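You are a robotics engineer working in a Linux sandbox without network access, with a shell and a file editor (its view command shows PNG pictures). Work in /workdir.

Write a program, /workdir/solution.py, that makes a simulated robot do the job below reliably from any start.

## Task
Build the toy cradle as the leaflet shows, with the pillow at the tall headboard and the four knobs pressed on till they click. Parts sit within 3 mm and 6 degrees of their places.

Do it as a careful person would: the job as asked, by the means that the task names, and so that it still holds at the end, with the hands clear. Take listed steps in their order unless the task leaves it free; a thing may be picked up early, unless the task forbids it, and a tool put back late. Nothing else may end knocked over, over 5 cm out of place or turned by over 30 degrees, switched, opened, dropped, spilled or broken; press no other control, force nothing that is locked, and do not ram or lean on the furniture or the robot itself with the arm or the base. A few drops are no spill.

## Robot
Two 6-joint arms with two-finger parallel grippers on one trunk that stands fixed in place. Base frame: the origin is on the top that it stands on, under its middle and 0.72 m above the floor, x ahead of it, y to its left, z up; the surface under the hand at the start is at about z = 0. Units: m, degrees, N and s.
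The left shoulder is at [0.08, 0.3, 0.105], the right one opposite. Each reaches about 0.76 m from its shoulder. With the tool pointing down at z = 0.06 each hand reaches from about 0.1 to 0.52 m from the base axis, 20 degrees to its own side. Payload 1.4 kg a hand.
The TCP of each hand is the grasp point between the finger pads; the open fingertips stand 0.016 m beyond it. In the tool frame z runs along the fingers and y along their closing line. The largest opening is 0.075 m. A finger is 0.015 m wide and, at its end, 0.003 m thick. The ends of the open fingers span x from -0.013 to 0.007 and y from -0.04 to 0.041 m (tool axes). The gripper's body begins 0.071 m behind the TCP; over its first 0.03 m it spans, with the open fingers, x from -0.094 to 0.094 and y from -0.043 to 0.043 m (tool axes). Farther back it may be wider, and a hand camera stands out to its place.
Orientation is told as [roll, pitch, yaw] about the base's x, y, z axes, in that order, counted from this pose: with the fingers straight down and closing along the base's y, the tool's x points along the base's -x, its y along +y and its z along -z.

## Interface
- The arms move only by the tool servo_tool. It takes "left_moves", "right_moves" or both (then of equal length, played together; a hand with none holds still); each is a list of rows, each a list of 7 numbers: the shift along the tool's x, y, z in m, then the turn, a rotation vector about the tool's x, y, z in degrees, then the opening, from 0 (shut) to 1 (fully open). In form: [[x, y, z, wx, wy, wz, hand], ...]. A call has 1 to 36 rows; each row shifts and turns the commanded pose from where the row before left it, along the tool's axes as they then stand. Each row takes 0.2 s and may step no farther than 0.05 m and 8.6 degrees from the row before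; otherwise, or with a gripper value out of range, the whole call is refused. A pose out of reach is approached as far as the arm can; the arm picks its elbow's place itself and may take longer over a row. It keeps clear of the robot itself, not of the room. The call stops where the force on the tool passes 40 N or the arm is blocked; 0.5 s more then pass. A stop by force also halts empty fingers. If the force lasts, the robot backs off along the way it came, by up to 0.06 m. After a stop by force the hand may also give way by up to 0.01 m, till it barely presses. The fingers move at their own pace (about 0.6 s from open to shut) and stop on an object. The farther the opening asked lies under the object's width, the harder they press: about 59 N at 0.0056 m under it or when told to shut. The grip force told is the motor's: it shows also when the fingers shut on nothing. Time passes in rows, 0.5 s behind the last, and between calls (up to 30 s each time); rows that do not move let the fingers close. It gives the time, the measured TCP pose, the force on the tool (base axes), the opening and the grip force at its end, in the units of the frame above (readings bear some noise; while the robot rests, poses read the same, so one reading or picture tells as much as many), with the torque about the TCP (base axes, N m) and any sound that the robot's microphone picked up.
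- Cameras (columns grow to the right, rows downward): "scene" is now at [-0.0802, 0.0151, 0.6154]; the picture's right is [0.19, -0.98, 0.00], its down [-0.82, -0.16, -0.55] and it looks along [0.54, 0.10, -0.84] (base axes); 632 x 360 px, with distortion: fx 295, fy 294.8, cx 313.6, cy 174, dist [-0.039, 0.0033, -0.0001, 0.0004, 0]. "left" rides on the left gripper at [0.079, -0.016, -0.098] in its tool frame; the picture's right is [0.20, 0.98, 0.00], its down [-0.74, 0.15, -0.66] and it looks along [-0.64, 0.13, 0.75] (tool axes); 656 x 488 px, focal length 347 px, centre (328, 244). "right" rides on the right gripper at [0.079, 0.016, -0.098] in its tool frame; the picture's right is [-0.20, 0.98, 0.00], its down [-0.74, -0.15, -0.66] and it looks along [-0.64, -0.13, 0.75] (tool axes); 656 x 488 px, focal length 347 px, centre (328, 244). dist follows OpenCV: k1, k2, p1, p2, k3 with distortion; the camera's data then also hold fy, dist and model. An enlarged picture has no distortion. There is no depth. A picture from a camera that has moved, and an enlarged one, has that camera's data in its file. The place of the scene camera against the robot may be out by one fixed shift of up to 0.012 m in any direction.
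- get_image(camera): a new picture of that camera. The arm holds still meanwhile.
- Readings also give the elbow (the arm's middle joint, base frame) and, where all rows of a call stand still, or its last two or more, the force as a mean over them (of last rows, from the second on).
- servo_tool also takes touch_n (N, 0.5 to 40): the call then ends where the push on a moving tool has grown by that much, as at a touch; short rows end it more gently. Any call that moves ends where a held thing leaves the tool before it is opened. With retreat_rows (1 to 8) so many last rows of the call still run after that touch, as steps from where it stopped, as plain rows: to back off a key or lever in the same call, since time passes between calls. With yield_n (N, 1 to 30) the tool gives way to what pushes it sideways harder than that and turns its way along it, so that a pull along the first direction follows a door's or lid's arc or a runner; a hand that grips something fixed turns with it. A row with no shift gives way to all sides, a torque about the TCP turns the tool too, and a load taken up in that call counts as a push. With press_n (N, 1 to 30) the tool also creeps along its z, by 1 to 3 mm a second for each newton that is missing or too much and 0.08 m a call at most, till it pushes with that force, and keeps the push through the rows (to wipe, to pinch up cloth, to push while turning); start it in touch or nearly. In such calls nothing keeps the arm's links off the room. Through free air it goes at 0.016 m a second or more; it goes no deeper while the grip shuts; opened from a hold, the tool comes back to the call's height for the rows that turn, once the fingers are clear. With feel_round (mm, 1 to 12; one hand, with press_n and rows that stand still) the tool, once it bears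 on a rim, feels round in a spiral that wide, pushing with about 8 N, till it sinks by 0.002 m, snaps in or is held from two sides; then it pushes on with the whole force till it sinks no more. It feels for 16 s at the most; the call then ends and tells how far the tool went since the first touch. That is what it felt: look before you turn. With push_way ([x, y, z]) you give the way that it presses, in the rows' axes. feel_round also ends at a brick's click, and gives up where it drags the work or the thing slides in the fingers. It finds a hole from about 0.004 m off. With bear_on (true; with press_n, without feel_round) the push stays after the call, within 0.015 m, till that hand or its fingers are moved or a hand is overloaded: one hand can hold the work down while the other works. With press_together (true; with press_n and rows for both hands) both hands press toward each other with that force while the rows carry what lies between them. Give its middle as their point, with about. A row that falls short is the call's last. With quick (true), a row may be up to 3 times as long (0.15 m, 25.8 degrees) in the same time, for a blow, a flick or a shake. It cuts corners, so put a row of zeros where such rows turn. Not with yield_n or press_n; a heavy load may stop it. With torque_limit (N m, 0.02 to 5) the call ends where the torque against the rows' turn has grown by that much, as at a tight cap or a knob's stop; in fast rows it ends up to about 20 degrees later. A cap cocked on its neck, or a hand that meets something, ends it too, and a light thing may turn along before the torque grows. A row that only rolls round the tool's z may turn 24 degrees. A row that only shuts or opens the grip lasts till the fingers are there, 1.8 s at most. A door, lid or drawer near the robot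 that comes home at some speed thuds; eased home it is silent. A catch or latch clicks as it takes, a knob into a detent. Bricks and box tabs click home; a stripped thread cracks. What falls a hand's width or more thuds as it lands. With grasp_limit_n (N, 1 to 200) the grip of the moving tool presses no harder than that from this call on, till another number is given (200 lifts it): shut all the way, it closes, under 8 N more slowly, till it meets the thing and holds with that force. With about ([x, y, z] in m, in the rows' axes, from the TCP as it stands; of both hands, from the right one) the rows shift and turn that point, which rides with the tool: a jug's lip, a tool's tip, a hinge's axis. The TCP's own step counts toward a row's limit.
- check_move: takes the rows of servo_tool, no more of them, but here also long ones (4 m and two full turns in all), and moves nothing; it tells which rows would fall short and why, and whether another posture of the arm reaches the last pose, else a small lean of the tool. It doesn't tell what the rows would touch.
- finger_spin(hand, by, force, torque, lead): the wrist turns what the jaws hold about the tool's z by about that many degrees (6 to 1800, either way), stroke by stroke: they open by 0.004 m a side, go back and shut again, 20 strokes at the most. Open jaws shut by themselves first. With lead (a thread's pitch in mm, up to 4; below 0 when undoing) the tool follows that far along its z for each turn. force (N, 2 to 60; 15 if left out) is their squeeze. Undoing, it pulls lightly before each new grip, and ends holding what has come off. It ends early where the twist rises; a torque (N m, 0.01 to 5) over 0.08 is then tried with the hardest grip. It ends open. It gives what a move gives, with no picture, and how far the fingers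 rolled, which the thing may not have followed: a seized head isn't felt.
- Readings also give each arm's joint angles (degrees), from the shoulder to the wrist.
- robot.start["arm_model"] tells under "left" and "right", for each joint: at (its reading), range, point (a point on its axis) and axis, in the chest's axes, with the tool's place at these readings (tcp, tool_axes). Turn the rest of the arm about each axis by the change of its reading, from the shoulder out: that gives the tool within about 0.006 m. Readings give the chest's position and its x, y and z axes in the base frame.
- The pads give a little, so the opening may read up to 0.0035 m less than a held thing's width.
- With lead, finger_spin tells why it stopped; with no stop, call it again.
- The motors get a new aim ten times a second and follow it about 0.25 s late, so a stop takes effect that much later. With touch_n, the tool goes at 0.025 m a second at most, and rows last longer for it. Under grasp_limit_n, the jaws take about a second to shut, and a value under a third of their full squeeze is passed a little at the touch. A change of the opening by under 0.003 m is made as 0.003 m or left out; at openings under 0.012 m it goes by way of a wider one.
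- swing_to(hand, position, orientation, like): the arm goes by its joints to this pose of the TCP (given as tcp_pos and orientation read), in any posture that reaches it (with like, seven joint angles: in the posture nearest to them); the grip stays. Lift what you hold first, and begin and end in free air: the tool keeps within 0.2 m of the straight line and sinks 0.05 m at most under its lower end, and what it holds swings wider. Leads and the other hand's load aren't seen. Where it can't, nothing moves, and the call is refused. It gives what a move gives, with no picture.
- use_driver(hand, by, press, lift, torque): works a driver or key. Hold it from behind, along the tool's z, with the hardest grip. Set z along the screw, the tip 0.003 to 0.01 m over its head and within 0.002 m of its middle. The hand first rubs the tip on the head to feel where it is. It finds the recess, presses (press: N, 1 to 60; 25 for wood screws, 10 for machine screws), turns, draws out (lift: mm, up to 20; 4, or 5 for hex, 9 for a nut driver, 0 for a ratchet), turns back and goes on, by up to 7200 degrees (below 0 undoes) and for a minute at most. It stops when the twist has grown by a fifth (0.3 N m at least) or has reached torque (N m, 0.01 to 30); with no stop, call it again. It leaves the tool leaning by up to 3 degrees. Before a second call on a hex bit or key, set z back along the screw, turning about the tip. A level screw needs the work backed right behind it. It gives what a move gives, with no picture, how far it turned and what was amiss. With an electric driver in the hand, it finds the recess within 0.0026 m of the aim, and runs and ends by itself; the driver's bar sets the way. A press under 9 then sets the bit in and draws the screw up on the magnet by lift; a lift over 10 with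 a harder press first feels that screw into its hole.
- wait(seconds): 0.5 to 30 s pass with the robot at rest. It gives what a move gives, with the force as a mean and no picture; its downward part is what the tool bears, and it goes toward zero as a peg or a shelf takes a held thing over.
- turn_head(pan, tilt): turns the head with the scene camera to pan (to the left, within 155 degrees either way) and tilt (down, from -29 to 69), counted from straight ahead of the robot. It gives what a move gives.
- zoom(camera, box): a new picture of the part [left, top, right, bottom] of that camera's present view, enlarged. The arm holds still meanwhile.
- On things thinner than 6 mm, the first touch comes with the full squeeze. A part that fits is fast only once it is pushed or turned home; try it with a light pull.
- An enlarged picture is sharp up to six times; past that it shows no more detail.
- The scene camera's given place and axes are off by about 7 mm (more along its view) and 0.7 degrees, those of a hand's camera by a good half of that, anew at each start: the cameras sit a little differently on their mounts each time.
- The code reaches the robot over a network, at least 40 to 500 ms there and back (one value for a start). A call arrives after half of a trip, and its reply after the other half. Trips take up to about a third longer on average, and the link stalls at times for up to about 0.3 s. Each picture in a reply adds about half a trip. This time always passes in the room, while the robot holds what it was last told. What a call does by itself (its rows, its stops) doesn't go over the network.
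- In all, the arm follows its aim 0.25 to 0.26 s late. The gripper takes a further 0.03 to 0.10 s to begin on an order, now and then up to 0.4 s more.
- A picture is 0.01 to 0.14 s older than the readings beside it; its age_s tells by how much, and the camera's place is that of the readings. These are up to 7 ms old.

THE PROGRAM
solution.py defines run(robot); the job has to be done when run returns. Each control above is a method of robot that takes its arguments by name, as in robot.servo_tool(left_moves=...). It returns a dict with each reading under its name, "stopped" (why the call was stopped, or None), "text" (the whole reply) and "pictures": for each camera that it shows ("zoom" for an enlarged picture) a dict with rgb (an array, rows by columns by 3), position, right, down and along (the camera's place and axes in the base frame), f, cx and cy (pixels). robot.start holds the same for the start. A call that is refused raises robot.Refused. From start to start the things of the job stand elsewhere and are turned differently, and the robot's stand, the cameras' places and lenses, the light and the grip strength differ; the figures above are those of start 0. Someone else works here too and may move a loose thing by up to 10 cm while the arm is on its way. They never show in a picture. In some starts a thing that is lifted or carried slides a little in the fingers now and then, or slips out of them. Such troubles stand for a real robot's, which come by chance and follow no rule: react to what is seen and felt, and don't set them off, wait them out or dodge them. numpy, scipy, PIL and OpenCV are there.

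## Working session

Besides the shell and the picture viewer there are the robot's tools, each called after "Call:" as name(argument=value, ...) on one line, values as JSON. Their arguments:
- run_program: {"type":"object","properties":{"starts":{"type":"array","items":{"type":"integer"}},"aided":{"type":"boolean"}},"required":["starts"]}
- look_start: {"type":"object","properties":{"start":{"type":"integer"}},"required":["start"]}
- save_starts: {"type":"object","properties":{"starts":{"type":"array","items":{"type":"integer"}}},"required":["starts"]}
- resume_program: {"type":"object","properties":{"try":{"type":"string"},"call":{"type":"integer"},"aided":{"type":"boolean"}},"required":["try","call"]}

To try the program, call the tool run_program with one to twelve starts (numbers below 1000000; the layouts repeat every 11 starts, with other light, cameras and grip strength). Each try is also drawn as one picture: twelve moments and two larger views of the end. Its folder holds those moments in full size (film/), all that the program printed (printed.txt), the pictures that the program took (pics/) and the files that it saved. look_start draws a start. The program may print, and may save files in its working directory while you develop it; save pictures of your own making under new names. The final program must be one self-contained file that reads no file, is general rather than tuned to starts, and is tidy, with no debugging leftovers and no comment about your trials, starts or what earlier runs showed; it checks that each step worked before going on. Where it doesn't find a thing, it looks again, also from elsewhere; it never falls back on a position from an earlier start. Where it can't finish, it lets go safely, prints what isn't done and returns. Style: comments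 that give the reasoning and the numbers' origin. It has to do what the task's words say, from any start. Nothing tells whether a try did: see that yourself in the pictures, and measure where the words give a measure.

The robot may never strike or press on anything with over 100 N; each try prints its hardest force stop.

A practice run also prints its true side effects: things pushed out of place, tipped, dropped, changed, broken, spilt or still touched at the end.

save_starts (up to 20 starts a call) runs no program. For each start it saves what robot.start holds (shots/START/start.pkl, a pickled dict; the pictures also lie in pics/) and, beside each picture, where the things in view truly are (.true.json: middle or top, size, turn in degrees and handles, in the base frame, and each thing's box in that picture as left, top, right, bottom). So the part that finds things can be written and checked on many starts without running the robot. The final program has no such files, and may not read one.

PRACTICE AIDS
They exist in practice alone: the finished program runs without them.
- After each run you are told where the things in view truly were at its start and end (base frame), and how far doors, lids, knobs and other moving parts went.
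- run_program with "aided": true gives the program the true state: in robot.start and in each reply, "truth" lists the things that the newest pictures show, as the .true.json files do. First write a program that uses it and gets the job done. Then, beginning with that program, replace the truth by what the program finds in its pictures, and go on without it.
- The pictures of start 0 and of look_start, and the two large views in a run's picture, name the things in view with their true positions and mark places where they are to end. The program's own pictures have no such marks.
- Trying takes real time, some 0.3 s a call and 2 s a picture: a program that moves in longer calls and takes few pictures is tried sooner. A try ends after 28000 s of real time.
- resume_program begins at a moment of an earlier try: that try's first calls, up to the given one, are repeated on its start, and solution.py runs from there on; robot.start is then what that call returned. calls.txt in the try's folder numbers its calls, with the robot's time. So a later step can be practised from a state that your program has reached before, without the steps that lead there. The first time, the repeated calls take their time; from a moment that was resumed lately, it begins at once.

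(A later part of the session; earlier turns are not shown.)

```bash
cd /workdir && sed -n 1,300p src/h_job.py
```

```text
# ---------------------------------------------------------------- the job

class Seat:
    def __init__(self, kind, x, y, z):
        self.kind, self.pose = kind, shift(x * MM, y * MM, z * MM)


# The leaflet's steps 2 to 6: each part's place on the cradle's floor, in mm.
STEPS = [[Seat("headboard", 84, 0, 36)], [Seat("footboard", -84, 0, 36)],
         [Seat("spindle", x, y, 36) for x in (-28, 28) for y in (-45, 45)],
         [Seat("mattress", 0, 0, 36)],
         [Seat("rail", 0, y, 102) for y in (-45, 45)],
         [Seat("knob", x, y, 112) for x in (-84, 84) for y in (-45, 45)]]
# Doubts about a part just gripped (tool axes), and about one just let fall.
GRIPPED = spread([0.7, 0.15, 0.7], [0.3, 1, 0.5])
LET_FALL = spread([4, 3, 0.1], [0.1, 0.1, 3])
HOVER = 7 * MM
# Let fall between the spindles, the mattress lands this much toward its pillow.
LANDS = 1.2 * MM
# A part sits when it is within this share of what the task allows; the rest is for the error of looking.
SITS = 0.75
# Among the parts the joints turn by at most this many degrees a row, which is about 20 mm a second.
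CREEP = 1.0


def key_points(kind):
    """The points of a part that have to meet their places."""
    return np.array({"headboard": [[0, -45, -11], [0, 45, -11]], "footboard": [[0, -45, -11], [0, 45, -11]],
                     "spindle": [[0, 0, -11]], "mattress": [[-40, 0, 0], [40, 0, 0]],
                     "rail": [[-84, 0, 0], [84, 0, 0]], "knob": [[0, 0, 0]]}[kind]) * MM


def differs(thing, before, now, mm, degrees):
    """Whether two poses of a thing lie farther apart than this; a turned part may spin as it likes."""
    change = twist(inv(before) @ now)
    return norm(change[:3]) > mm * MM or norm(change[3:] * [1, 1, thing.kind not in TURNED]) > degrees * DEG


def as_held(thing):
    return Grip(inv(thing.local()), thing.grip.width, 0, thing.grip.opening, thing.grip.force)


def lose(thing):
    """Gives up what was known of a thing's place, so that it is sought anew."""
    thing.found, thing.strayed, thing.seat, thing.solids = False, thing.kind in GRIPS, None, SHAPES[thing.kind]
    thing.put(None, thing.pose(), JUST_SPOTTED)
    return Setback("the " + thing.kind + " isn't where it was")


class Builder(Planner):
    def __init__(self, robot):
        super().__init__(robot)
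        # Counts for the seat at hand: setbacks with the present grip, tries that missed the seat, strokes on the mattress.
        self.fumbles = self.misses = self.strokes = 0
        self.floor = self.add("floor")
        self.add("leaflet")
        self.add("leaflet")
        holder = self.add("holder")
        for kind, x, y in IN_HOLDER:
            self.add(kind, holder, shift(x * MM, y * MM, 16 * MM), IN_ITS_HOLE)
        for kind in ON_TABLE:
            self.add(kind)

    # ---- getting about and looking

    def travel(self, arm, goal):
        arm.glide(self.route(arm, goal))

    def park(self, *arms):
        """Out to the side, where an arm neither hides the table nor is in the other's way; with a load, over the table."""
        for arm in arms:
            goal = stance(arm, 65, 0.26, 0.15, 20) if self.in_hand(arm) else stance(arm, 100, 0.38, 0.2, 20)
            if np.abs(goal - arm.joints).max() > 10:
                self.travel(arm, goal)

    def other(self, arm):
        return self.arms[arm is self.arms[0]]

    def look(self, cameras, things):
        """Updates (thing, wider doubts) pairs from some cameras, the nearest first; gives each one's best match.

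        Once a thing has matched well, a poorer view is no reason to doubt its place.
        """
        matches = [None] * len(things)
        for camera in cameras:
            shot = camera.whole() if camera.parent else self.close_up(camera, *[thing for thing, _ in things])
            for k, (thing, doubts) in enumerate(things):
                match = self.see(shot, camera, thing, doubts if (matches[k] or 0) < 0.85 else ())
                matches[k] = matches[k] if match is None else max(match, matches[k] or 0)
        return matches

    def find(self, things):
        """Looks for these things from the head, then also from each hand at several bearings."""
        for arm, bearing in [(None, 0)] + [(arm, bearing) for bearing in (65, 15, -40) for arm in self.arms[::-1]]:
            self.park(*[other for other in self.arms if other is not arm])
            if arm:
                self.travel(arm, stance(arm, bearing, 0.19, 0.16, 0))
            for camera in [self.scene] + ([arm.camera] if arm else []):
                overview = camera.whole()
                # Known things in view show how far the camera is off, so that none is taken for a new one.
                for known in self.things:
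                    if known.parent is None and known.kind != "leaflet":
                        self.see(overview, camera, known)
                things = [thing for thing in things if not self.seek(camera, overview, thing) and thing.kind != "leaflet"]
                if not things:
                    return

    def survey(self):
        self.turn_head(0, 55)
        for arm in self.arms:
            # The fingers in its own picture tell how the camera sits on the hand.
            self.see(arm.camera.whole(), arm.camera, arm)
            arm.glide(column(arm, arm.pose(), 0.05)[1:] + [stance(arm, 0, 0.28, 0.24, 25)])
        self.find([thing for thing in self.sought if not thing.found])

    # ---- fine positioning

    def home_in(self, arm, goal, points, height, tolerance, look):
        """Settles and looks till the shoulder alone would bring some points of the tool down to their goal.

        `goal` gives the tool's pose from what is known at the time. Returns the height left to sink.
        Each settling scatters anew, by over a millimetre at long reach, so the tolerance widens with each try.
        """
        for tolerance in np.minimum(tolerance + 0.12 * MM * np.arange(12), tolerance + 0.8 * MM):
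            arm.settle(arm.raised(arm.aim(goal()), height))
            look()
            wanted, left = apply(goal(), points), 0.0
            for _ in range(3):
                miss = apply(arm.pose_at(arm.raised(arm.joints, -left)), points) - wanted
                left += miss[:, 2].mean()
            if np.linalg.norm(miss[:, :2], axis=1).max() < tolerance:
                break
        return left

    def descend(self, arm, pose, height):
        """Centres on the column over a pose, then goes down it to some height above the pose."""
        above = shift(z=height) @ pose
        rise = arm.pose()[2, 3] - above[2, 3]
        if rise > 0:
            path = column(arm, pose, rise + height)
            arm.settle(path[-1])
            arm.glide([joints for joints in path[-2::-1] if arm.pose_at(joints)[2, 3] > above[2, 3] + 3 * MM]
                      + [arm.raised(arm.aim(pose), height) if height < 2 * HOVER else arm.aim(above)], CREEP)

    def ascend(self, arm):
        """Goes straight up to where the hand came down from."""
        rise = arm.ceiling - arm.pose()[2, 3]
        if rise > 3 * MM:
            arm.glide(column(arm, arm.pose(), rise)[1:], CREEP)
        arm.ceiling = 0.0

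    def approach(self, arm, pose, rise, landmark):
        """Goes to some height over a pose, and sees whether the thing there has stayed in its place meanwhile.

        The hand's camera alone couldn't tell a thing that someone has moved from an error of the arm in this
        posture. So the head's camera looks first; if the hand's then disagrees, the arm is to blame.
        """
        self.park(self.other(arm))
        self.travel(arm, column(arm, pose, rise)[-1])
        arm.ceiling = pose[2, 3] + rise
        self.tried.append((arm, pose))
        if landmark and self.look([self.scene], [(landmark, (NUDGED, SHOVED))])[0]:
            fit = self.measure(arm.camera.whole(), arm.camera, landmark)
            if fit.score() < 0.8 or fit.surprise > 3:
                self.belief.loosen(arm.hand, arm.CALIBRATION / 2)

    # ---- taking a part

    def seize(self, source, arm, grip):
        thing = source.thing
        planned, base = thing.pose(), thing.parent or thing
        hold = inv(planned) @ source.best(arm, grip)[1] @ grip.hold
        doubts = (NUDGED, SHOVED, ASKEW) if base.strayed else (NUDGED, SHOVED)

        def goal():
            return thing.pose() @ hold

        def look(misses=(0, None)):
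            seen = self.look([arm.camera], [(base, doubts)])[0]
            if seen in misses:
                raise lose(base)
            if differs(thing, planned, thing.pose(), 12, 8):
                raise Setback("the " + thing.kind + " has moved")
            return seen

        tips = np.array([[0, side * grip.opening / 4, FINGERTIP] for side in (-1, 1)])
        clear = thing.body().corners()[:, 2].max() + 8 * MM - apply(goal(), tips)[:, 2].min()
        arm.opening = grip.opening
        self.approach(arm, planned @ hold, source.rise, base)
        # From high up a part may lie at the picture's edge, and further down behind a finger.
        seen = look(misses=())
        if not seen:
            self.descend(arm, goal(), (source.rise + clear) / 2)
            seen = look(misses=(0,))
        self.descend(arm, goal(), clear)
        arm.settle(arm.joints)
        look(misses=(0,) if seen else (0, None))
        self.descend(arm, goal(), HOVER)
        arm.lower(self.home_in(arm, goal, tips, HOVER, 0.9 * MM, look))
        base.loosen(NUDGED * (base is not thing))
        self.grasp(arm, thing, grip, hold)

    def pick(self, source, arm, grip):
        self.seize(source, arm, grip)
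        self.ascend(arm)
        self.check_hold(arm, source.thing)

    def grasp(self, arm, thing, grip, hold):
        """Shuts the fingers. They centre and square the part; along the pads it stays where it was."""
        off = twist(shift(*-PINCH) @ inv(arm.pose()) @ thing.pose() @ hold @ shift(*PINCH)) * [1, 0, 1, 0, 1, 0]
        arm.shut(grip.force)
        if not grip.holds(arm.width):
            arm.open(grip.opening)
            thing.loosen(NUDGED)
            raise Setback("the fingers didn't close on the " + thing.kind)
        thing.put(arm, shift(*PINCH) @ untwist(off) @ shift(*-PINCH) @ inv(hold), GRIPPED)
        thing.grip, self.fumbles, self.misses, self.strokes = grip, 0, 0, 0
        if grip.force == GENTLE:
            # The whole foam shrinks along the closing line, toward the fingers.
            scale, pinch = 1 - np.abs(hold[:3, 1]) * (1 - arm.width / grip.width), apply(hold, PINCH)
            thing.solids = [Solid((pinch + (solid.corners - pinch) * scale) / MM, solid.colour) for solid in thing.solids]

    def check_hold(self, arm, thing):
        if not thing.grip.holds(arm.width):
            raise lose(thing)
        if not self.look([arm.camera, self.scene], [(thing, (SLID, 2.5 * SLID, 4 * SLID))])[0]:
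            raise Setback("the " + thing.kind + " isn't seen in the hand")

    # ---- putting a part down

    def carry(self, arm, thing, pose, landmark=None):
        """Takes the held part over a pose; gives the turn or height at which it is best put there."""
        target = Station(self, thing, pose, True)
        cost, chosen = target.best(arm, as_held(thing))
        if cost == math.inf:
            raise Setback("the " + thing.kind + " can't be placed as it is held")
        self.approach(arm, chosen @ inv(thing.local()), target.rise - (chosen[2, 3] - pose[2, 3]), landmark)
        return inv(pose) @ chosen

    def release(self, arm, thing, parent, local, doubt):
        arm.open(thing.grip.parting)
        thing.solids = SHAPES[thing.kind]
        thing.put(parent, local, doubt)
        self.ascend(arm)

    def set_down(self, arm, thing, spot):
        """Puts the held part on the table."""
        pose = spot @ frame(self.carry(arm, thing, spot)[:3, :3])

        def goal():
            return pose @ inv(thing.local())

        def look():
            self.look([arm.camera], [(thing, (SLID, 2.5 * SLID))])

        look()
        self.descend(arm, goal(), 2 * HOVER)
        points = apply(thing.local(), key_points(thing.kind))
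        arm.lower(self.home_in(arm, goal, points, 1.5 * HOVER, 2 * MM, look) + MM)
        thing.haunts.append((None, pose))
        self.release(arm, thing, None, pose, NUDGED)
        if not self.look([arm.camera, self.scene], [(thing, (SHOVED,))])[0]:
            raise lose(thing)

    def put_aside(self, thing, targets=()):
        """Frees the hand of a part, if possible where it can be taken on to one of the targets."""
        self.park(*self.arms)
        ways, overview = [(0, thing.parent, as_held(thing))], self.scene.whole()
        spot = self.stopover(thing, ways, targets, overview)[3]
        spot = self.stopover(thing, ways, (), overview)[3] if spot is None else spot
        if spot is None:
            raise Setback("the " + thing.kind + " can't be put down")
        self.set_down(thing.parent, thing, spot)

    def fit_in(self, arm, thing, seat):
        """Brings the held part into its seat on the floor, lets go and sees whether it sits."""
        floor, kind, planned, held = self.floor, thing.kind, self.floor.pose(), thing.local()
        turn = self.carry(arm, thing, planned @ seat.pose, floor)
        place = shift(x=-LANDS * (kind == "mattress")) @ seat.pose @ turn

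        def goal(height=ENTRY[kind]):
            # After a miss, the aim moves out along a spiral that covers 2 mm around in ten tries.
            aside = rz(137.5 * self.misses) @ [0.7 * MM * math.sqrt(self.misses % 10), 0, 0]
            return floor.pose() @ shift(*aside[:2], height) @ place @ inv(thing.local())

        def height():
            return (inv(floor.pose() @ place) @ thing.pose())[2, 3]

        def look():
            if not thing.grip.holds(arm.width):
                raise lose(thing)
            floor_seen, part_seen = self.look([arm.camera, self.scene], [(floor, (NUDGED, SHOVED)), (thing, (SLID, 2.5 * SLID))])
            if not floor_seen:
                raise lose(floor)
            if differs(floor, planned, floor.pose(), 12, 6):
                raise Setback("the cradle has moved")
            # The way down was only checked for the part as it was held then.
            if part_seen == 0 or differs(thing, held, thing.local(), 5, 4):
                raise Setback("the " + kind + " has slid in the fingers")
```

```bash
cd /workdir && sed -n 300,600p src/h_job.py
```

```text
        look()
        points = apply(thing.local(), key_points(kind))
        thing.haunts = [haunt for haunt in thing.haunts if haunt[0] is not floor] + [(floor, seat.pose)]
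        if kind == "mattress":
            arm.settle(column(arm, goal(), height())[-1])
            look()
            self.descend(arm, goal(), HOVER)
            arm.lower(self.home_in(arm, goal, points, HOVER, 0.8 * MM, look))
            self.release(arm, thing, floor, seat.pose, LET_FALL)
        else:
            self.descend(arm, goal(), 1.5 * HOVER)
            for _ in range(4):
                clicks = arm.clicks
                arm.lower(self.home_in(arm, goal, points, HOVER, 0.5 * MM, look) + 5 * MM)
                if height() < ENTRY[kind] - 3 * MM:
                    break
                arm.glide([arm.raised(arm.joints, 1.5 * HOVER)])
                floor.loosen(NUDGED)
                thing.loosen(2 * GRIPPED)
                self.misses += 1
            else:
                raise Setback("the " + kind + " didn't find its seat")
            self.sink(arm, goal, height)
            # The wrist is too weak to press a knob that is held from the side; that one gets a new grip on its peg.
            if kind == "knob" and thing.grip.from_above():
                return self.press(arm, thing, seat, clicks)
            arm.relax()
            self.release(arm, thing, floor, seat.pose @ frame(turn[:3, :3]), LET_GO)
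        floor.loosen(NUDGED)
        return self.check_seat(arm, thing, seat)

    def sink(self, arm, goal, height):
        """Goes straight down to the seat and a little beyond, rocking the joints so that none sticks.

        A rail may hang on the peg of a leaning spindle; small shifts to all sides then let it find the hole.
        """
        for left in np.linspace(height(), -1.5 * MM, 2 + int(height() / (3 * MM)))[1:]:
            arm.shake(arm.aim(goal(left)), [0.9, 0.9])
        for turn in range(0, 360, 90):
            if height() > 3 * MM:
                arm.shake(arm.aim(shift(*rz(turn) @ [3 * MM, 0, 0]) @ goal(-1.5 * MM)), [1.2, 1.2, 1.0, 1.0])
        if height() > 4 * MM:
            raise Setback("a part sticks above its seat")

    def press(self, arm, thing, seat, clicks):
        """Pushes a knob on, ever harder till it clicks, which tells more than a picture would, and lets go.

        The knobs stand beyond the rockers' flat soles, so a plumb push would rock the cradle. This one
        slants toward the soles, and steers against whatever sideways drift is left.
        """
        rest, start = arm.joints + arm.sag, apply(arm.pose(), PINCH)
        way, steering = self.floor.pose()[:3, :3] @ -np.r_[0.14 * np.sign(seat.pose[:2, 3]), 1], np.zeros(3)
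        for force in range(6, 46, 2):
            if arm.clicks > clicks:
                break
            arm.play([rest + arm.wind_up(force * way + steering)] * 2)
            steering += 0.2 / MM * (start - apply(arm.pose(), PINCH)) * [1, 1, 0]
        arm.play([rest] * 2)
        if arm.clicks == clicks:
            raise Setback("the knob didn't click")
        arm.relax()
        self.take(thing, seat)
        self.release(arm, thing, self.floor, seat.pose, IN_ITS_HOLE)
        self.floor.loosen(NUDGED)

    def press_anew(self, thing, seat):
        """Takes hold of a knob that sits loose on its peg, and presses it on."""
        source = Station(self, thing, thing.pose(), False)
        ways = source.ways([grip for grip in GRIPS["knob"] if grip.from_above()])
        if not ways:
            raise Setback("the knob can't be reached from above")
        _, arm, grip = ways[0]
        clicks = arm.clicks
        self.seize(source, arm, grip)
        self.press(arm, thing, seat, clicks)

    def stroke(self, thing, seat):
        """Slides the mattress home under the fingertips, as they can't grip it in the cradle.

        They press lightly, so that the cradle stays put, and go 3 mm farther, as the foam springs back by that.
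        """
        way = self.floor.pose()[:3, :3] @ ((seat.pose - thing.local())[:3, 3] * [1, 1, 0])
        way *= min(norm(way) + 3 * MM, 13 * MM) / max(norm(way), MM)
        _, arm, grip = self.stroking(thing, self.floor.pose() @ seat.pose, way)
        self.strokes += 1
        if not arm:
            raise Setback("the mattress can't be reached")

        def goal():
            return shift(*-way / 2) @ self.floor.pose() @ seat.pose @ grip.hold

        def look():
            self.look([arm.camera], [(self.floor, (NUDGED,))])

        arm.opening = grip.opening
        self.approach(arm, goal(), 0.11, self.floor)
        look()
        self.descend(arm, goal(), HOVER)
        arm.lower(self.home_in(arm, goal, np.array([[0, 0, FINGERTIP]]), HOVER, MM, look))
        rest, end, force = arm.joints, apply(arm.pose(), PINCH) + way - [0, 0, MM], np.array([0, 0, -3.5])
        for _ in range(12):
            arm.shake(rest + arm.wind_up(force), [0.8, 0.8])
            left = end - apply(arm.pose(), PINCH)
            if left @ way < 0.3 * MM * norm(way):
                break
            force = np.clip(force + 0.2 / MM * left, -6, [6, 6, -3])
        arm.relax()
        self.ascend(arm)
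        thing.put(self.floor, seat.pose, LET_FALL)
        self.check_seat(arm, thing, seat)

    def misfit(self, thing, seat):
        """How far a part lies from its seat, as a share of the 3 mm and 6 degrees allowed."""
        offs = [twist(inv(seat.pose @ frame(rz(spin))) @ thing.local()) for spin in SPINS[thing.kind]]
        turns = [1, 1, thing.kind not in TURNED]
        return min(max(norm(off[:3]) / (3 * MM), norm(off[3:] * turns) / (6 * DEG)) for off in offs)

    def allowance(self, thing):
        """The misfit at which a part sits. The mattress is the hardest to measure, and a stroke may not better it."""
        return (0.62, 0.62, SITS, SITS, 0.9, 0.9, 1.2)[self.strokes] if thing.kind == "mattress" else SITS

    def check_seat(self, arm, thing, seat):
        """A doubtful part gets a second look with the arm out of the way.

        So does the mattress, whose shaded sides would let it pass for askew; that is tried only if it isn't seen flat.
        """
        floor, mattress = (self.floor, (NUDGED, SHOVED)), thing.kind == "mattress"
        pair = [floor, (thing, () if mattress else (ASKEW,))]
        seen = self.look([arm.camera, self.scene], pair)[1]
        if not seen or mattress or self.misfit(thing, seat) > 0.6:
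            self.park(arm)
            thing.loosen(LET_FALL * mattress)
            seen = self.look([self.scene], pair)[1] or self.look([self.scene], [floor, (thing, (ASKEW, 2 * ASKEW))])[1] or seen
        if not seen:
            raise lose(thing)
        if thing.kind == "knob" or self.misfit(thing, seat) > self.allowance(thing):
            raise Setback("the " + thing.kind + " doesn't sit right")
        self.take(thing, seat)

    def take(self, thing, seat):
        """Counts a part as built in. Pegs hold it more exactly than any picture tells."""
        thing.seat = seat
        if thing.kind != "mattress":
            spin = heading((inv(seat.pose) @ thing.local())[:3, 0])
            thing.put(self.floor, seat.pose @ frame(rz(180 * round(spin / 180))), IN_ITS_HOLE)

    # ---- the whole

    def open_seats(self, step):
        """A step's free seats, the farthest first, so that none is reached over."""
        taken = [thing.seat for thing in self.sought]
        return sorted((seat for seat in step if seat not in taken), key=lambda seat: -norm((self.floor.pose() @ seat.pose)[:2, 3]))

    def targets(self, thing, seats):
        return [Station(self, thing, self.floor.pose() @ seat.pose, True) for seat in seats]

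    def moves(self, things, seats):
        return [Move(Station(self, thing, thing.pose(), False), target) for thing in things for target in self.targets(thing, seats)]

    def choose_head_end(self):
        """The floor's ends are alike, so the headboard goes where boards and mattress are best got in."""
        costs = []
        for _ in range(2):
            self.floor.put(None, self.floor.pose() @ frame(rz(180)), NUDGED)
            costs.append(sum(min([limit] + [move.cost for move in self.moves(self.of_kind(STEPS[step][0].kind), STEPS[step])])
                             for step, limit in ((0, 50), (1, 50), (3, 8))))
        if costs[0] < costs[1]:
            self.floor.put(None, self.floor.pose() @ frame(rz(180)), NUDGED)

    def deliver(self, thing, seats):
        """Fits a held part into the first seat that it can reach as it is held; failing that, it needs a new grip."""
        arm, grip, targets = thing.parent, as_held(thing), self.targets(thing, seats)
        seat = next((seat for seat, target in zip(seats, targets) if target.best(arm, grip)[0] < math.inf), None)
        self.fumbles += 1
        if seat and self.fumbles < 6 and self.misses < 8:
            self.fit_in(arm, thing, seat)
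        else:
            self.put_aside(thing, targets)

    def fetch(self, things, seats):
        """Picks up the one of these parts that is easiest to bring, if need be to put it down for another grip."""
        moves = self.moves(things, seats)
        move = min(moves, key=lambda move: move.cost)
        source = move.source
        if move.cost > (20 if source.thing.parent else 5):
            self.park(*self.arms)
            targets = [other.target for other in moves if other.source.thing is source.thing]
            cost, arm, grip, spot = self.stopover(source.thing, source.ways(GRIPS[source.thing.kind]), targets, self.scene.whole())
            if cost + 2 < move.cost:
                self.pick(source, arm, grip)
                self.set_down(arm, source.thing, spot)
                return True
        if move.cost < math.inf:
            self.pick(source, move.arm, move.grip)
            self.deliver(source.thing, [seats[moves.index(move) % len(seats)]])
        return move.cost < math.inf

    def advance(self, step):
        """Does the next thing toward filling a seat of this step."""
        kind = step[0].kind
        needed = [thing for thing in self.sought if not thing.found and thing.kind in ("floor", "holder", kind)]
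        if needed:
            self.find(needed)
        if not self.floor.found:
            raise Setback("the cradle's floor isn't to be seen")
        seats, spare = self.open_seats(step), [thing for thing in self.of_kind(kind) if not thing.seat]
        for thing in spare:
            if thing.held():
                with contextlib.suppress(Setback):
                    self.check_hold(thing.parent, thing)
                return self.deliver(thing, seats) if thing.held() else None
            if thing.parent is self.floor:
                seat = min(seats, key=lambda seat: self.misfit(thing, seat))
                if kind == "knob" and self.misfit(thing, seat) < 1.7:
                    return self.press_anew(thing, seat)
                if self.misfit(thing, seat) <= self.allowance(thing):
                    return self.take(thing, seat)
                if kind == "mattress" and self.misfit(thing, seat) < 4 and self.strokes < 6:
                    return self.stroke(thing, seat)
        # A part on its side needs the most room, so it goes first, to whichever seat suits it.
        lying, standing = [thing for thing in spare if thing.lies()], [thing for thing in spare if not thing.lies()]
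        if not any(things and places and self.fetch(things, places)
                   for things, places in ((lying, seats), (standing, seats[:1]), (standing, seats[1:]))):
            raise Setback("there is no way to bring the " + kind if spare else "no " + kind + " is to be seen")

    def back_off(self):
        """After a setback: lifts the hands clear, and notes what they no longer hold."""
        for arm in self.arms:
            arm.relax()
            thing = self.in_hand(arm)
            if thing and not thing.grip.holds(arm.width):
                lose(thing)
            self.ascend(arm)

    def persist(self, task, done, tries):
        """Repeats a task till something is done; gives the last trouble if it never is."""
        trouble = "it took too many tries"
        for _ in range(tries):
            try:
                task()
                if done():
                    return None
            except (Setback, self.robot.Refused) as setback:
                trouble = str(setback)
                with contextlib.suppress(Setback, self.robot.Refused):
                    self.back_off()
        return trouble

    def assemble(self):
        """Fills the seats in the leaflet's order; gives the trouble that stopped it, if any."""
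        for step in STEPS:
            while self.open_seats(step):
                count, self.tried, self.misses, self.strokes = len(self.open_seats(step)), [], 0, 0
                trouble = self.persist(lambda: self.advance(step), lambda: len(self.open_seats(step)) < count, 14)
                if trouble:
                    return trouble
        return None

    def withdraw(self):
        for thing in self.things:
            if thing.held():
                self.put_aside(thing)
        self.park(*self.arms)

    def audit(self):
        """A last look at the cradle, with the arms away; names the parts that are missing or out of place."""
        faults = [seat.kind + " not fitted" for step in STEPS for seat in self.open_seats(step)]
        built = [thing for thing in self.things if thing.seat]
        if built:
            shot = self.close_up(self.scene, self.floor)
            self.see(shot, self.scene, self.floor, (NUDGED, SHOVED))
            for thing in built:
                thing.loosen(spread(0.7, 1))
                if self.see(shot, self.scene, thing) == 0 or self.misfit(thing, thing.seat) > 1:
                    faults.append(thing.kind + " seems out of place")
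        return faults

    def finish(self, trouble=None):
        trouble = trouble or self.assemble()
        self.persist(self.withdraw, lambda: True, 4)
        faults = self.audit()
        print("Not done: " + ", ".join(faults) + ("; " + trouble if trouble else "") if faults else "The cradle is built.")

    def build(self):
        trouble = self.persist(self.survey, lambda: self.floor.found, 3)
        if not trouble:
            self.choose_head_end()
        self.finish(trouble and "the cradle's floor wasn't found")


def run(robot):
    Builder(robot).build()
```

```bash
cd /workdir && cat src/b_shapes.py src/c_sight.py
```

```text
# ---------------------------------------------------------------- shapes

TABLE, WOOD, PINK, WHITE, BROWN, FOAM, BLUISH, DARK, HOLE, CREAM, DULL = range(11)


class Solid:
    """A convex piece of one colour, given by its corners in mm. Vague ones only hide and obstruct."""

    def __init__(self, corners, colour, vague=False):
        hull = ConvexHull(np.asarray(corners, float) * MM)
        self.colour, self.vague = colour, vague
        self.corners = hull.points[hull.vertices]
        self.low, self.high, self.centre = hull.min_bound, hull.max_bound, self.corners.mean(0)
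        self.radius = np.linalg.norm(self.corners - self.centre, axis=1).max()
        self.planes = np.unique(hull.equations.round(7), axis=0)
        face = np.repeat(np.arange(len(hull.simplices)), 3)
        other = hull.neighbors.ravel()
        ends = hull.simplices[:, [[1, 2], [2, 0], [0, 1]]].reshape(-1, 2)
        keep = (face < other) & ((hull.equations[face, :3] * hull.equations[other, :3]).sum(1) < 0.99999)
        self.edges = hull.points[ends[keep]]
        self.sides = np.stack([hull.equations[face[keep]], hull.equations[other[keep]]], 1)
        # Points along the edges, about 4 mm apart (more on large pieces), to test for collisions.
        spacing = max(4 * MM, self.radius / 15)
        points = np.vstack([np.linspace(a, b, 2 + int(2 * norm(b - a) / spacing)) for a, b in self.edges])
        self.skin = points[np.unique(np.floor(points / spacing), axis=0, return_index=True)[1]]

    def outline(self, eye):
        """The edges between a face that the eye sees and one that it doesn't."""
        facing = self.sides @ np.r_[eye, 1] > 0
        return self.edges[facing[:, 0] != facing[:, 1]]

    def entry(self, eye, rays):
        """How far along each unit ray the solid begins (inf on a miss)."""
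        found = np.full(len(rays), np.inf)
        to_centre = self.centre - eye
        near = np.flatnonzero(to_centre @ to_centre - (rays @ to_centre) ** 2 < self.radius ** 2)
        if len(near):
            rate = rays[near] @ self.planes[:, :3].T + 1e-12
            cross = -(self.planes @ np.r_[eye, 1]) / rate
            first, last = np.where(rate < 0, cross, -np.inf).max(1), np.where(rate > 0, cross, np.inf).min(1)
            found[near] = np.where((first < last) & (first > 0), first, np.inf)
        return found

    def gap(self, points):
        """A lower bound on each point's distance to the solid (negative inside)."""
        return (points @ self.planes[:, :3].T + self.planes[:, 3]).max(1)


def block(centre, size, colour, bevel=0.0, vague=False, rounded=False):
    """A box standing on `centre`, with its edges taken off by `bevel`, or rounded to that radius."""
    signs = np.array([[x, y, z] for x in (-1, 1) for y in (-1, 1) for z in (-1, 1)])
    ways = signs[1:] > 0 if rounded else np.eye(3)
    corners = [signs * (np.array(size) / 2 - bevel * (1 - way / norm(way))) for way in ways]
    return Solid(np.vstack(corners) + centre + [0, 0, size[2] / 2], colour, vague)


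def turned(profile, colour, x=0.0, y=0.0):
    """A convex turned piece from (radius, height) pairs."""
    angles = np.arange(32) * math.pi / 16
    return Solid([[x + r * math.cos(a), y + r * math.sin(a), z] for r, z in profile for a in angles], colour)


def slab(outline, x, thickness, colour, vague=False):
    """A plate across x, from the (y, z) corners of one half."""
    return Solid([[x + s * thickness / 2, t * y, z] for y, z in outline for s in (-1, 1) for t in (-1, 1)],
                 colour, vague)


def hole(radius, x, y, z):
    return turned([(radius, z), (radius, z + 0.02)], HOLE, x, y)


def pegs(y, top):
    """The 8 mm peg under a post or spindle and the 6.6 mm peg on it; both end in a chamfer."""
    return [turned([(2.8, -11), (4, -9.8), (4, 0)], WOOD, 0, y),
            turned([(3.3, 66), (3.3, top - 1.1), (2.2, top)], WOOD, 0, y)]


def end_board(outline):
    posts = [block((0, y, 0), (14, 14, 66), WHITE, 0.6) for y in (-45, 45)]
    return posts + pegs(-45, 85) + pegs(45, 85) + [slab(outline, 0, 7, WHITE)]


def finger(side):
    """A finger, a wedge with its pad in the tool's plane y = 0: levels of (z, far x, inner y, outer y)."""
    levels = [(16, -5, 0, 2.7), (-11, -29, 0, 7.55), (-36, -55, 2, 18), (-44, -64, 2, 22), (-68, -96, 2, 24)]
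    return [Solid([[x, side * y, z] for z, far, inner, outer in levels[k:k + 2] for x in (5.5, far)
                   for y in (inner, outer)], DARK, vague=k > 0) for k in range(4)]


# All sizes in mm, measured in enlarged pictures. A part's origin is the middle of the face it rests
# on in the finished cradle, and its x runs along the cradle, toward the headboard.
HOLE_X, HOLE_Y = (-84, -28, 28, 84), 45
SHAPES = {
    "floor": [block((0, 0, 20.2), (192, 112, 15.8), WOOD)]
    + [slab([(78, 20), (78, 14), (60, 5), (40, 0)], x, 12, WOOD, vague=True) for x in (-68, 68)]
    + [hole(4.2, x, y, 36) for x in HOLE_X for y in (-HOLE_Y, HOLE_Y)],
    "holder": [block((0, 0, 0.2), (186, 120, 15.8), BROWN)],
    "headboard": end_board([(38, 7), (38, 54), (31, 68), (24, 77.5), (16, 82.5), (8, 85.3), (0, 86)]),
    "footboard": end_board([(38, 7), (38, 53.5), (20, 55.3), (0, 56)]),
    "spindle": pegs(0, 74) + [turned([(7, 0), (7, 5), (5.3, 9)], PINK), turned([(5.3, 57), (7, 61), (7, 66)], PINK),
                              turned([(5.3, 9), (7.55, 22), (7.55, 44), (5.3, 57)], PINK)],
    "mattress": [block((0, 0, 0), (148, 58, 16), FOAM, 3.5, rounded=True),
                 block((53, 0, 16), (34, 46, 10), CREAM, 3.5, rounded=True)],
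    "rail": [block((0, 0, 0.2), (190, 16.1, 9.8), WHITE)] + [hole(3.75, x, 0, 10) for x in HOLE_X],
    "knob": [turned([(8.45, 0), (8.45, 8)], PINK),
             turned([(8.3, 8), (10, 13.4), (10, 18.8), (8.8, 20.8), (4, 24)], PINK)],
    # An A3 sheet leaning back on a prop; the origin is the middle of its lower edge.
    "leaflet": [Solid([[x + t, y, z] for x, z in ((0, 0), (154, 258)) for y in (-210, 210) for t in (0, 1)], WHITE),
                Solid([[x, y, z] for x, z in ((6, 0), (156, 250), (193, 0)) for y in (-205, 205)], WHITE, vague=True)],
    "finger+": finger(1),
    "finger-": finger(-1),
    # The gripper's body, the wrist, and the camera on its boom.
    "palm": [block(centre, size, DARK, vague=True) for centre, size in (
        ((-44, 0, -101), (104, 110, 35)), ((-44, 0, -210), (70, 70, 110)), ((30, 0, -135), (90, 50, 25)))]
    + [Solid([[x, y, z] for x, z in ((95, -80), (61, -110), (78, -131), (112, -100)) for y in (-40, 40)], DARK, vague=True)],
    "link": [block((0, 0, -30), (85, 85, 320), DARK, 15, vague=True)],
    "foot": [block((0, 0, 0), (110, 110, 130), DARK, 15, vague=True), block((0, 0, 0), (75, 200, 6), DARK, vague=True)],
    "mast": [block((-20, 0, 0), (110, 100, 45), DARK, 10, vague=True), block((-30, 0, 0), (80, 60, 300), DARK, vague=True)],
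}


class Body:
    """Some solids at a pose."""

    def __init__(self, solids, pose):
        self.solids, self.pose = solids, pose

    def moved(self, move):
        return Body(self.solids, move @ self.pose)

    def corners(self):
        return apply(self.pose, np.vstack([solid.corners for solid in self.solids]))


MAST = Body(SHAPES["mast"], np.eye(4))


def skin(bodies):
    return np.vstack([apply(body.pose, solid.skin) for body in bodies for solid in body.solids if solid.colour != HOLE])


def clearance(points, bodies, enough):
    """The least distance from the points to the bodies, up to `enough`."""
    for body in bodies:
        corners = body.corners()
        close = points[((points > corners.min(0) - enough) & (points < corners.max(0) + enough)).all(1)]
        own = apply(inv(body.pose), close)
        for solid in body.solids if len(own) else []:
            near = own[((own > solid.low - enough) & (own < solid.high + enough)).all(1)]
            if len(near) and solid.colour != HOLE:
                enough = min(enough, solid.gap(near).min())
        if enough < 0:
            break
    return enough


class Obstacles:
    def __init__(self, bodies):
        self.bodies, self.points = bodies, skin(bodies)

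    def gap(self, load, poses, enough):
        """How near some bodies in the tool's frame come to the obstacles over these tool poses.

        Edges are tried against solids both ways round, as a peg can pierce a face between its edges.
        """
        own = skin(load)
        moved = np.vstack([apply(pose, own) for pose in poses])
        enough = clearance(moved, self.bodies, enough)
        near = self.points[((self.points > moved.min(0) - enough) & (self.points < moved.max(0) + enough)).all(1)]
        return enough if enough < 0 else clearance(np.vstack([apply(inv(pose), near) for pose in poses]), load, enough)


def gripper(pose, width):
    return [Body(SHAPES["finger+"], pose @ shift(y=width / 2)), Body(SHAPES["finger-"], pose @ shift(y=-width / 2)),
            Body(SHAPES["palm"], pose)]


def links(hand, joints):
    """An arm's foot, upper arm and forearm."""
    plane = frame(rz(-SIDE[hand] * joints[0]), arm_base(hand)) @ shift(x=SHOULDER_OUT)
    upper = plane @ frame(ry(joints[1]))
    fore = upper @ frame(ry(joints[2] - BEND), (0, 0, UPPER_ARM))
    return [Body(SHAPES["foot"], shift(*arm_base(hand)[:2])), Body(SHAPES["link"], upper), Body(SHAPES["link"], fore)]


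def cast(bodies, eye, rays):
    """Distance to the first solid on each unit ray, and its colour."""
    depth, colour = np.full(len(rays), np.inf), np.full(len(rays), TABLE)
    for body in bodies:
        own_eye, own_rays = apply(inv(body.pose), eye), rays @ body.pose[:3, :3]
        for solid in body.solids:
            entry = solid.entry(own_eye, own_rays)
            nearer = entry < depth
            depth[nearer], colour[nearer] = entry[nearer], solid.colour
    return depth, colour


# ---------------------------------------------------------------- pictures

# Hue as (log red/green, log blue/green), which shading hardly changes: each colour's mean, and how
# far it strays across and along the line from grey to it.
HUES = {TABLE: (-0.14, 0.095, 0.05, 0.09), FOAM: (-0.10, 0.04, 0.055, 0.09), WOOD: (0.20, -0.50, 0.055, 0.17),
        PINK: (0.44, -0.01, 0.09, 0.17), WHITE: (0.04, -0.10, 0.05, 0.10), BROWN: (0.33, -0.42, 0.06, 0.13),
        DARK: (0.03, -0.07, 0.06, 0.10), BLUISH: (-0.12, 0.05, 0.055, 0.09), CREAM: (0.04, -0.10, 0.05, 0.10), DULL: (0.06, -0.12, 0.06, 0.12)}
# The mattress has nearly the hue of the table's top, but is brighter or less blue, whatever the light.
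PALENESS = np.array([1.5, -1.5, 1], np.float32)
# In shade, the mattress and its pillow are also told by what lies beside them: foam is paler than the
# top and bluer than all else, the pillow warmer than foam. Cues are (weights on the shades, least difference).
CUES = {FOAM: (BLUISH, [(PALENESS, 0.12), ([-1, 1, 0], 0.12)]), CREAM: (DULL, [([1, -1, 0], 0.08)])}


def step(value, width):
    return 0.5 + 0.5 * np.tanh(value / width)


def shades(rgb):
    """Hue and log brightness; the 8 keeps the grain of black pixels from counting as colour."""
    lifted = rgb + 8
    return np.stack([np.log(lifted[..., 0] / lifted[..., 1]), np.log(lifted[..., 2] / lifted[..., 1]),
                     np.log(lifted.mean(-1))], -1)


def top_shade(shade):
    """The shade of the table's top, which is the only large blue area in any picture."""
    blueness = shade[..., 1] - shade[..., 0]
    return np.median(shade[blueness > np.percentile(blueness, 90) - 0.08], axis=0)


def colour_cast(picture):
    """The log gains on red, green and blue that light and camera put on a picture of the table."""
    u, v = top_shade(shades(cv2.GaussianBlur(picture["rgb"].astype(np.float32), (0, 0), 2)))[:2] - HUES[TABLE][:2]
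    return np.clip([u, 0, v], -0.2, 0.2).astype(np.float32)


def lookup(image, pixels):
    flat = pixels.reshape(-1, 2)
    padded = np.zeros(((len(flat) // 512 + 1) * 512, 2), np.float32)
    padded[:len(flat)] = flat
    values = cv2.remap(image, padded.reshape(-1, 512, 2), None, cv2.INTER_LINEAR, borderMode=cv2.BORDER_REPLICATE)
    return values.reshape(len(padded), -1)[:len(flat)].reshape(pixels.shape[:-1] + image.shape[2:])


class Shot:
    """A picture without distortion or colour cast, and the pose of its camera."""

    def __init__(self, picture, pose, tint):
        self.pose, self.f = pose, picture["f"]
        # Pixel (0, 0) has its middle at (0.5, 0.5) in the camera's data.
        self.middle = np.array([picture["cx"], picture["cy"]]) - 0.5
        rgb = cv2.GaussianBlur(picture["rgb"].astype(np.float32), (0, 0), 0.7)
        # Overexposed pixels are plain white under any cast.
        self.rgb = (rgb + 8) * np.exp(-tint * np.clip((255 - rgb[..., 1:2]) / 40, 0, 1)) - 8
        self.size = np.array(self.rgb.shape[1::-1])
        self.shades = shades(self.rgb)
        # Exposure differs from picture to picture, so brightness counts from that of the blue top.
        self.top = top_shade(self.shades[::2, ::2])
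        if self.top[1] - self.top[0] < 0.08:
            self.top = np.r_[HUES[TABLE][:2], np.median(self.shades[..., 2])]
        self.maps = {}

    def project(self, points):
        local = apply(inv(self.pose), points)
        depth = np.maximum(local[..., 2:], 0.005)
        return local[..., :2] / depth * self.f + self.middle, depth[..., 0]

    def rays(self, pixels):
        local = np.c_[(np.atleast_2d(pixels) - self.middle) / self.f, np.ones(len(np.atleast_2d(pixels)))]
        return local / np.linalg.norm(local, axis=1)[:, None] @ self.pose[:3, :3].T

    def at_height(self, pixels, z):
        rays, eye = self.rays(pixels), self.pose[:3, 3]
        return eye + rays * ((z - eye[2]) / np.minimum(rays[:, 2], -0.01))[:, None]

    def shows(self, pixels, border=0):
        return ((pixels > border) & (pixels < self.size - 1 - border)).all(-1)

    def likeness(self, colour, shade):
        """0 to 1: how well these shades suit a colour."""
        u, v, across, along = HUES[colour]
        way = np.array([u, v]) / math.hypot(u, v)
        du, dv, light = shade[..., 0] - u, shade[..., 1] - v, shade[..., 2] - self.top[2]
        off = ((du * way[0] + dv * way[1]) / along) ** 2 + ((du * way[1] - dv * way[0]) / across) ** 2
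        hue = 1 / (1 + (off / 3) ** 2)
        if colour in (WHITE, CREAM):
            return hue * step(light + 0.15, 0.25)
        if colour == DARK:
            return hue * step(-0.15 - light, 0.25)
        if colour == FOAM:
            return hue * step((shade - self.top) @ PALENESS - 0.15, 0.3)
        return hue

    def map(self, colour, blur=0):
        if (colour, blur) not in self.maps:
            self.maps[colour, blur] = (cv2.GaussianBlur(self.map(colour), (0, 0), blur) if blur else
                                       self.likeness(colour, self.shades).astype(np.float32))
        return self.maps[colour, blur]


class Marks:
    """Points along the visible outlines (`length` pixels) of some bodies, with outward normals and colours."""

    def __init__(self, shot, bodies, others, spacing=4.0, most=500):
        self.shot, eye = shot, shot.pose[:3, 3]
        ends, centres, colours, holes = [], [], [], []
        for body in bodies:
            own_eye = apply(inv(body.pose), eye)
            for solid in body.solids:
                if not solid.vague:
                    edges = apply(body.pose, solid.outline(own_eye))
                    ends.append(edges)
                    centres += [apply(body.pose, solid.centre)] * len(edges)
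                    # A hole's rim is an edge of the face around it, with something darker beyond.
                    colours += [body.solids[0].colour if solid.colour == HOLE else solid.colour] * len(edges)
                    holes += [solid.colour == HOLE] * len(edges)
        ends = np.vstack(ends)
        pixels, depth = shot.project(ends)
        along = pixels[:, 1] - pixels[:, 0]
        length = np.linalg.norm(along, axis=1) * (depth.min(1) > 0.02)
        total = np.cumsum(length)
        spacing = max(spacing, total[-1] / 5000)
        at = np.arange(spacing / 2, total[-1], spacing)
        edge = np.searchsorted(total, at)
        part = ((total[edge] - at) / length[edge])[:, None]
        points = ends[edge, 0] * part + ends[edge, 1] * (1 - part)
        pixels, depth = shot.project(points)
        normals = along[edge][:, ::-1] * [1, -1] / length[edge, None]
        normals *= np.sign(((pixels - shot.project(np.array(centres)[edge])[0]) * normals).sum(1))[:, None]
        colours, holes = np.array(colours)[edge], np.array(holes)[edge]
        keep = np.flatnonzero(shot.shows(pixels, 3))
        in_view, keep = len(keep) * spacing, keep[::1 + len(keep) // (3 * most)]
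        # A mark counts if nothing hides it and another colour lies just beyond it.
        n, distance = len(keep), np.linalg.norm(points[keep] - eye, axis=1)
        probes = np.vstack([pixels[keep] + side * normals[keep] for side in (-0.3, 2.0)])
        hit, seen = cast(list(bodies) + list(others), eye, shot.rays(probes))
        own = np.where(holes[keep], HOLE, colours[keep])
        good = (seen[:n] == own) & (hit[:n] > distance - 0.004) & (seen[n:] != own)
        good &= (hit[n:] > distance - 0.003) | (seen[n:] != DARK)
        # Against anything but the top, foam is told by its hue alone, which also holds in the shade.
        colours[keep[(own == FOAM) & (seen[n:] != TABLE)]] = BLUISH
        self.length, keep = in_view * good.sum() / max(n, 1), keep[good]
        keep = keep[::1 + len(keep) // most]
        self.points, self.colours, self.holes = points[keep], colours[keep], holes[keep]
        self.normals = normals[keep] * np.where(self.holes, -1, 1)[:, None]

    def __len__(self):
        return len(self.points)

    def contrast(self, points, blur):
        """For sets of moved marks: how much more of their colour lies inside than outside."""
        pixels = self.shot.project(points)[0]
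        gain = np.zeros(pixels.shape[:-1])
        for colour in set(self.colours):
            mine, image = self.colours == colour, self.shot.map(colour, blur)
            out = self.normals[mine] * blur
            gain[:, mine] = lookup(image, pixels[:, mine] - out) - lookup(image, pixels[:, mine] + out)
        return gain * self.shot.shows(pixels)

    def edges(self, radius):
        """Candidate edges along each normal: their offsets in pixels, and how well each suits its mark."""
        shot = self.shot
        offsets = np.arange(-radius - 3, radius + 4)
        line = shot.project(self.points)[0][:, None] + offsets[:, None] * self.normals[:, None]
        sideways = self.normals[:, None, ::-1] * [1, -1]
        rgb = sum(lookup(shot.rgb, line + k * sideways) for k in (-1, 0, 1)) / 3
        shade = shades(rgb)
        slope = np.linalg.norm(rgb[:, 2:] - rgb[:, :-2], axis=2)
        before, here, after = slope[:, 1:-3], slope[:, 2:-2], slope[:, 3:-1]
        peak = (here >= before) & (here > after)
        exact = offsets[3:-3] + 0.5 * (after - before) / np.maximum(2 * here - before - after, 1e-6) * peak
        inner, outer = (shade[:, :-6] + shade[:, 1:-5]) / 2, (shade[:, 6:] + shade[:, 5:-1]) / 2
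        jump = (((inner - outer) * [1, 1, 0.6]) ** 2).sum(2)
        suits = np.zeros_like(jump)
        for colour in set(self.colours):
            mine = self.colours == colour
            inside, outside = shot.likeness(colour, inner[mine]), shot.likeness(colour, outer[mine])
            suits[mine] = np.sqrt(inside) * (1 - 0.7 * outside * ~self.holes[mine, None])
            if colour in CUES:
                hue, cues = CUES[colour]
                differ = np.max([step((inner - outer)[mine] @ weights - least, least) for weights, least in cues], axis=0)
                suits[mine] = np.maximum(suits[mine], np.sqrt(shot.likeness(hue, inner[mine])) * differ)
        suits[self.holes] *= step(inner[self.holes, :, 2] - outer[self.holes, :, 2] - 0.1, 0.08)
        return exact, peak * suits * jump / (jump + 0.1 ** 2)


class Fit:
    """Moves bodies together till their outlines lie on the edges in a shot.

    The move is a twist about `anchor` with the covariance `prior`. Afterwards `pose` is the moved
    anchor, `support` the share of marks that found an edge, `surprise` the move in standard
    deviations, and `information` and `pull` what the picture alone says about a further twist.
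    """

    def __init__(self, shot, bodies, others, anchor, prior):
        self.shot, self.bodies, self.others, self.anchor = shot, bodies, others, anchor
        self.prior = prior + np.diag(spread(0.05, 0.02) ** 2)
        self.twist, self.support, self.surprise = np.zeros(6), 0.0, 0.0
        self.search()
        for radius in (6, 3, 2):
            self.settle(radius)

    @property
    def pose(self):
        return self.anchor @ untwist(self.twist)

    def score(self):
        return self.support - 0.05 * max(0, self.surprise - 4)

    def beats(self, other):
        """Whether this fit needs a far less unlikely move, or explains more of the outline without hiding the rest."""
        if other.surprise > max(4, self.surprise + 1) and self.support > max(0.8, other.support - 0.03):
            return True
        return (len(self.marks) >= 35 and self.score() > max(0.65, other.score() + 0.04 + 4 / len(self.marks))
                and (other.score() < 0.5 or self.support * self.marks.length > 1.05 * other.support * other.marks.length))

    def moved(self):
        return [body.moved(self.pose @ inv(self.anchor)) for body in self.bodies]

    def search(self):
        """A shrinking cloud of random moves finds the right valley on blurred colour maps."""
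        random = np.random.default_rng(0)
        marks = Marks(self.shot, self.bodies, self.others, spacing=5, most=160)
        local, stiffness = apply(inv(self.anchor), marks.points), np.linalg.inv(self.prior)
        cloud = self.prior
        for _ in range(10 if len(marks) > 5 else 0):
            twists = self.twist + random.standard_normal((300, 6)) @ np.linalg.cholesky(cloud).T
            turns = Rotation.from_rotvec(twists[:, 3:]).as_matrix()
            points = apply(self.anchor, local @ turns.transpose(0, 2, 1) + twists[:, None, :3])
            scatter = np.percentile((self.shot.project(points[:40])[0] * marks.normals).sum(2).std(0), 75)
            if scatter < 1.2:
                break
            score = marks.contrast(points, 2 ** int(np.clip(math.log2(scatter), 1, 4))).mean(1)
            best = twists[np.argsort(0.002 * (twists @ stiffness * twists).sum(1) - score)[:30]]
            self.twist, cloud = best.mean(0), 0.25 * cloud + 0.9 * np.cov(best.T)

    def settle(self, radius):
        """Weighted least squares on the edges within `radius` pixels, trusting nearer ones more and more."""
        shot, here = self.shot, self.pose
        self.marks = marks = Marks(shot, self.moved(), self.others)
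        if len(marks) < 8:
            self.support = 0.0
            return
        pixels, depth = shot.project(marks.points)
        local = apply(inv(here), marks.points)
        rates = [((shot.project(apply(here @ untwist(1e-5 * axis), local))[0] - pixels) * marks.normals).sum(1) / 1e-5
                 for axis in np.eye(6)]
        # A third of a pixel for the picture and 0.15 mm for the shapes. Blur and glare also move all
        # edges in or out alike, which would pass for distance; that is a seventh unknown.
        noise = np.hypot(0.35, 0.15 * MM * shot.f / depth)
        rates = np.array(rates + [0.6 * noise]).T
        offsets, suits = marks.edges(radius)
        stiffness, change = np.eye(7), np.zeros(7)
        stiffness[:6, :6] = np.linalg.inv(self.prior)
        for width in np.geomspace(radius / 2, 0.5, 7):
            miss = offsets - (rates @ change)[:, None]
            votes = suits * np.exp(-0.5 * miss ** 2 / (width ** 2 + noise ** 2)[:, None])
            strength = votes.sum(1)
            aim = (votes * offsets).sum(1) / (strength + 1e-9)
            # Neighbouring marks err together, so four count as one.
            weighted = rates.T * strength / (strength + 0.15) / noise ** 2 / 4
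            information, pull = weighted @ rates, weighted @ aim
            change = np.linalg.solve(information + stiffness, pull - stiffness @ np.r_[self.twist, 0])
        share = information[:6, 6] / (information[6, 6] + 1)
        self.information = information[:6, :6] - np.outer(share, information[6, :6])
        self.pull = pull[:6] - share * pull[6] - self.information @ change[:6]
        self.twist = twist(untwist(self.twist) @ untwist(change[:6]))
        self.surprise = math.sqrt(self.twist @ stiffness[:6, :6] @ self.twist)
        self.hits = strength > 0.15
        self.support = float(self.hits.mean())

    def fill(self):
        """How much of the area that the bodies should show has their colour."""
        shot, bodies = self.shot, self.moved()
        corners = np.clip(shot.project(np.vstack([body.corners() for body in bodies]))[0], 0, shot.size - 1)
        pixels = np.random.default_rng(0).uniform(corners.min(0), corners.max(0), (1500, 2))
        eye, rays = shot.pose[:3, 3], shot.rays(pixels)
        depth, colours = cast(bodies, eye, rays)
        seen = (depth < cast(self.others, eye, rays)[0]) & (colours != HOLE)
        colours[colours == FOAM] = BLUISH
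        votes = [lookup(shot.map(colour), pixels[seen & (colours == colour)]) for colour in set(colours[seen])]
        return float((np.concatenate(votes) > 0.2).mean()) if votes else 0.0
```

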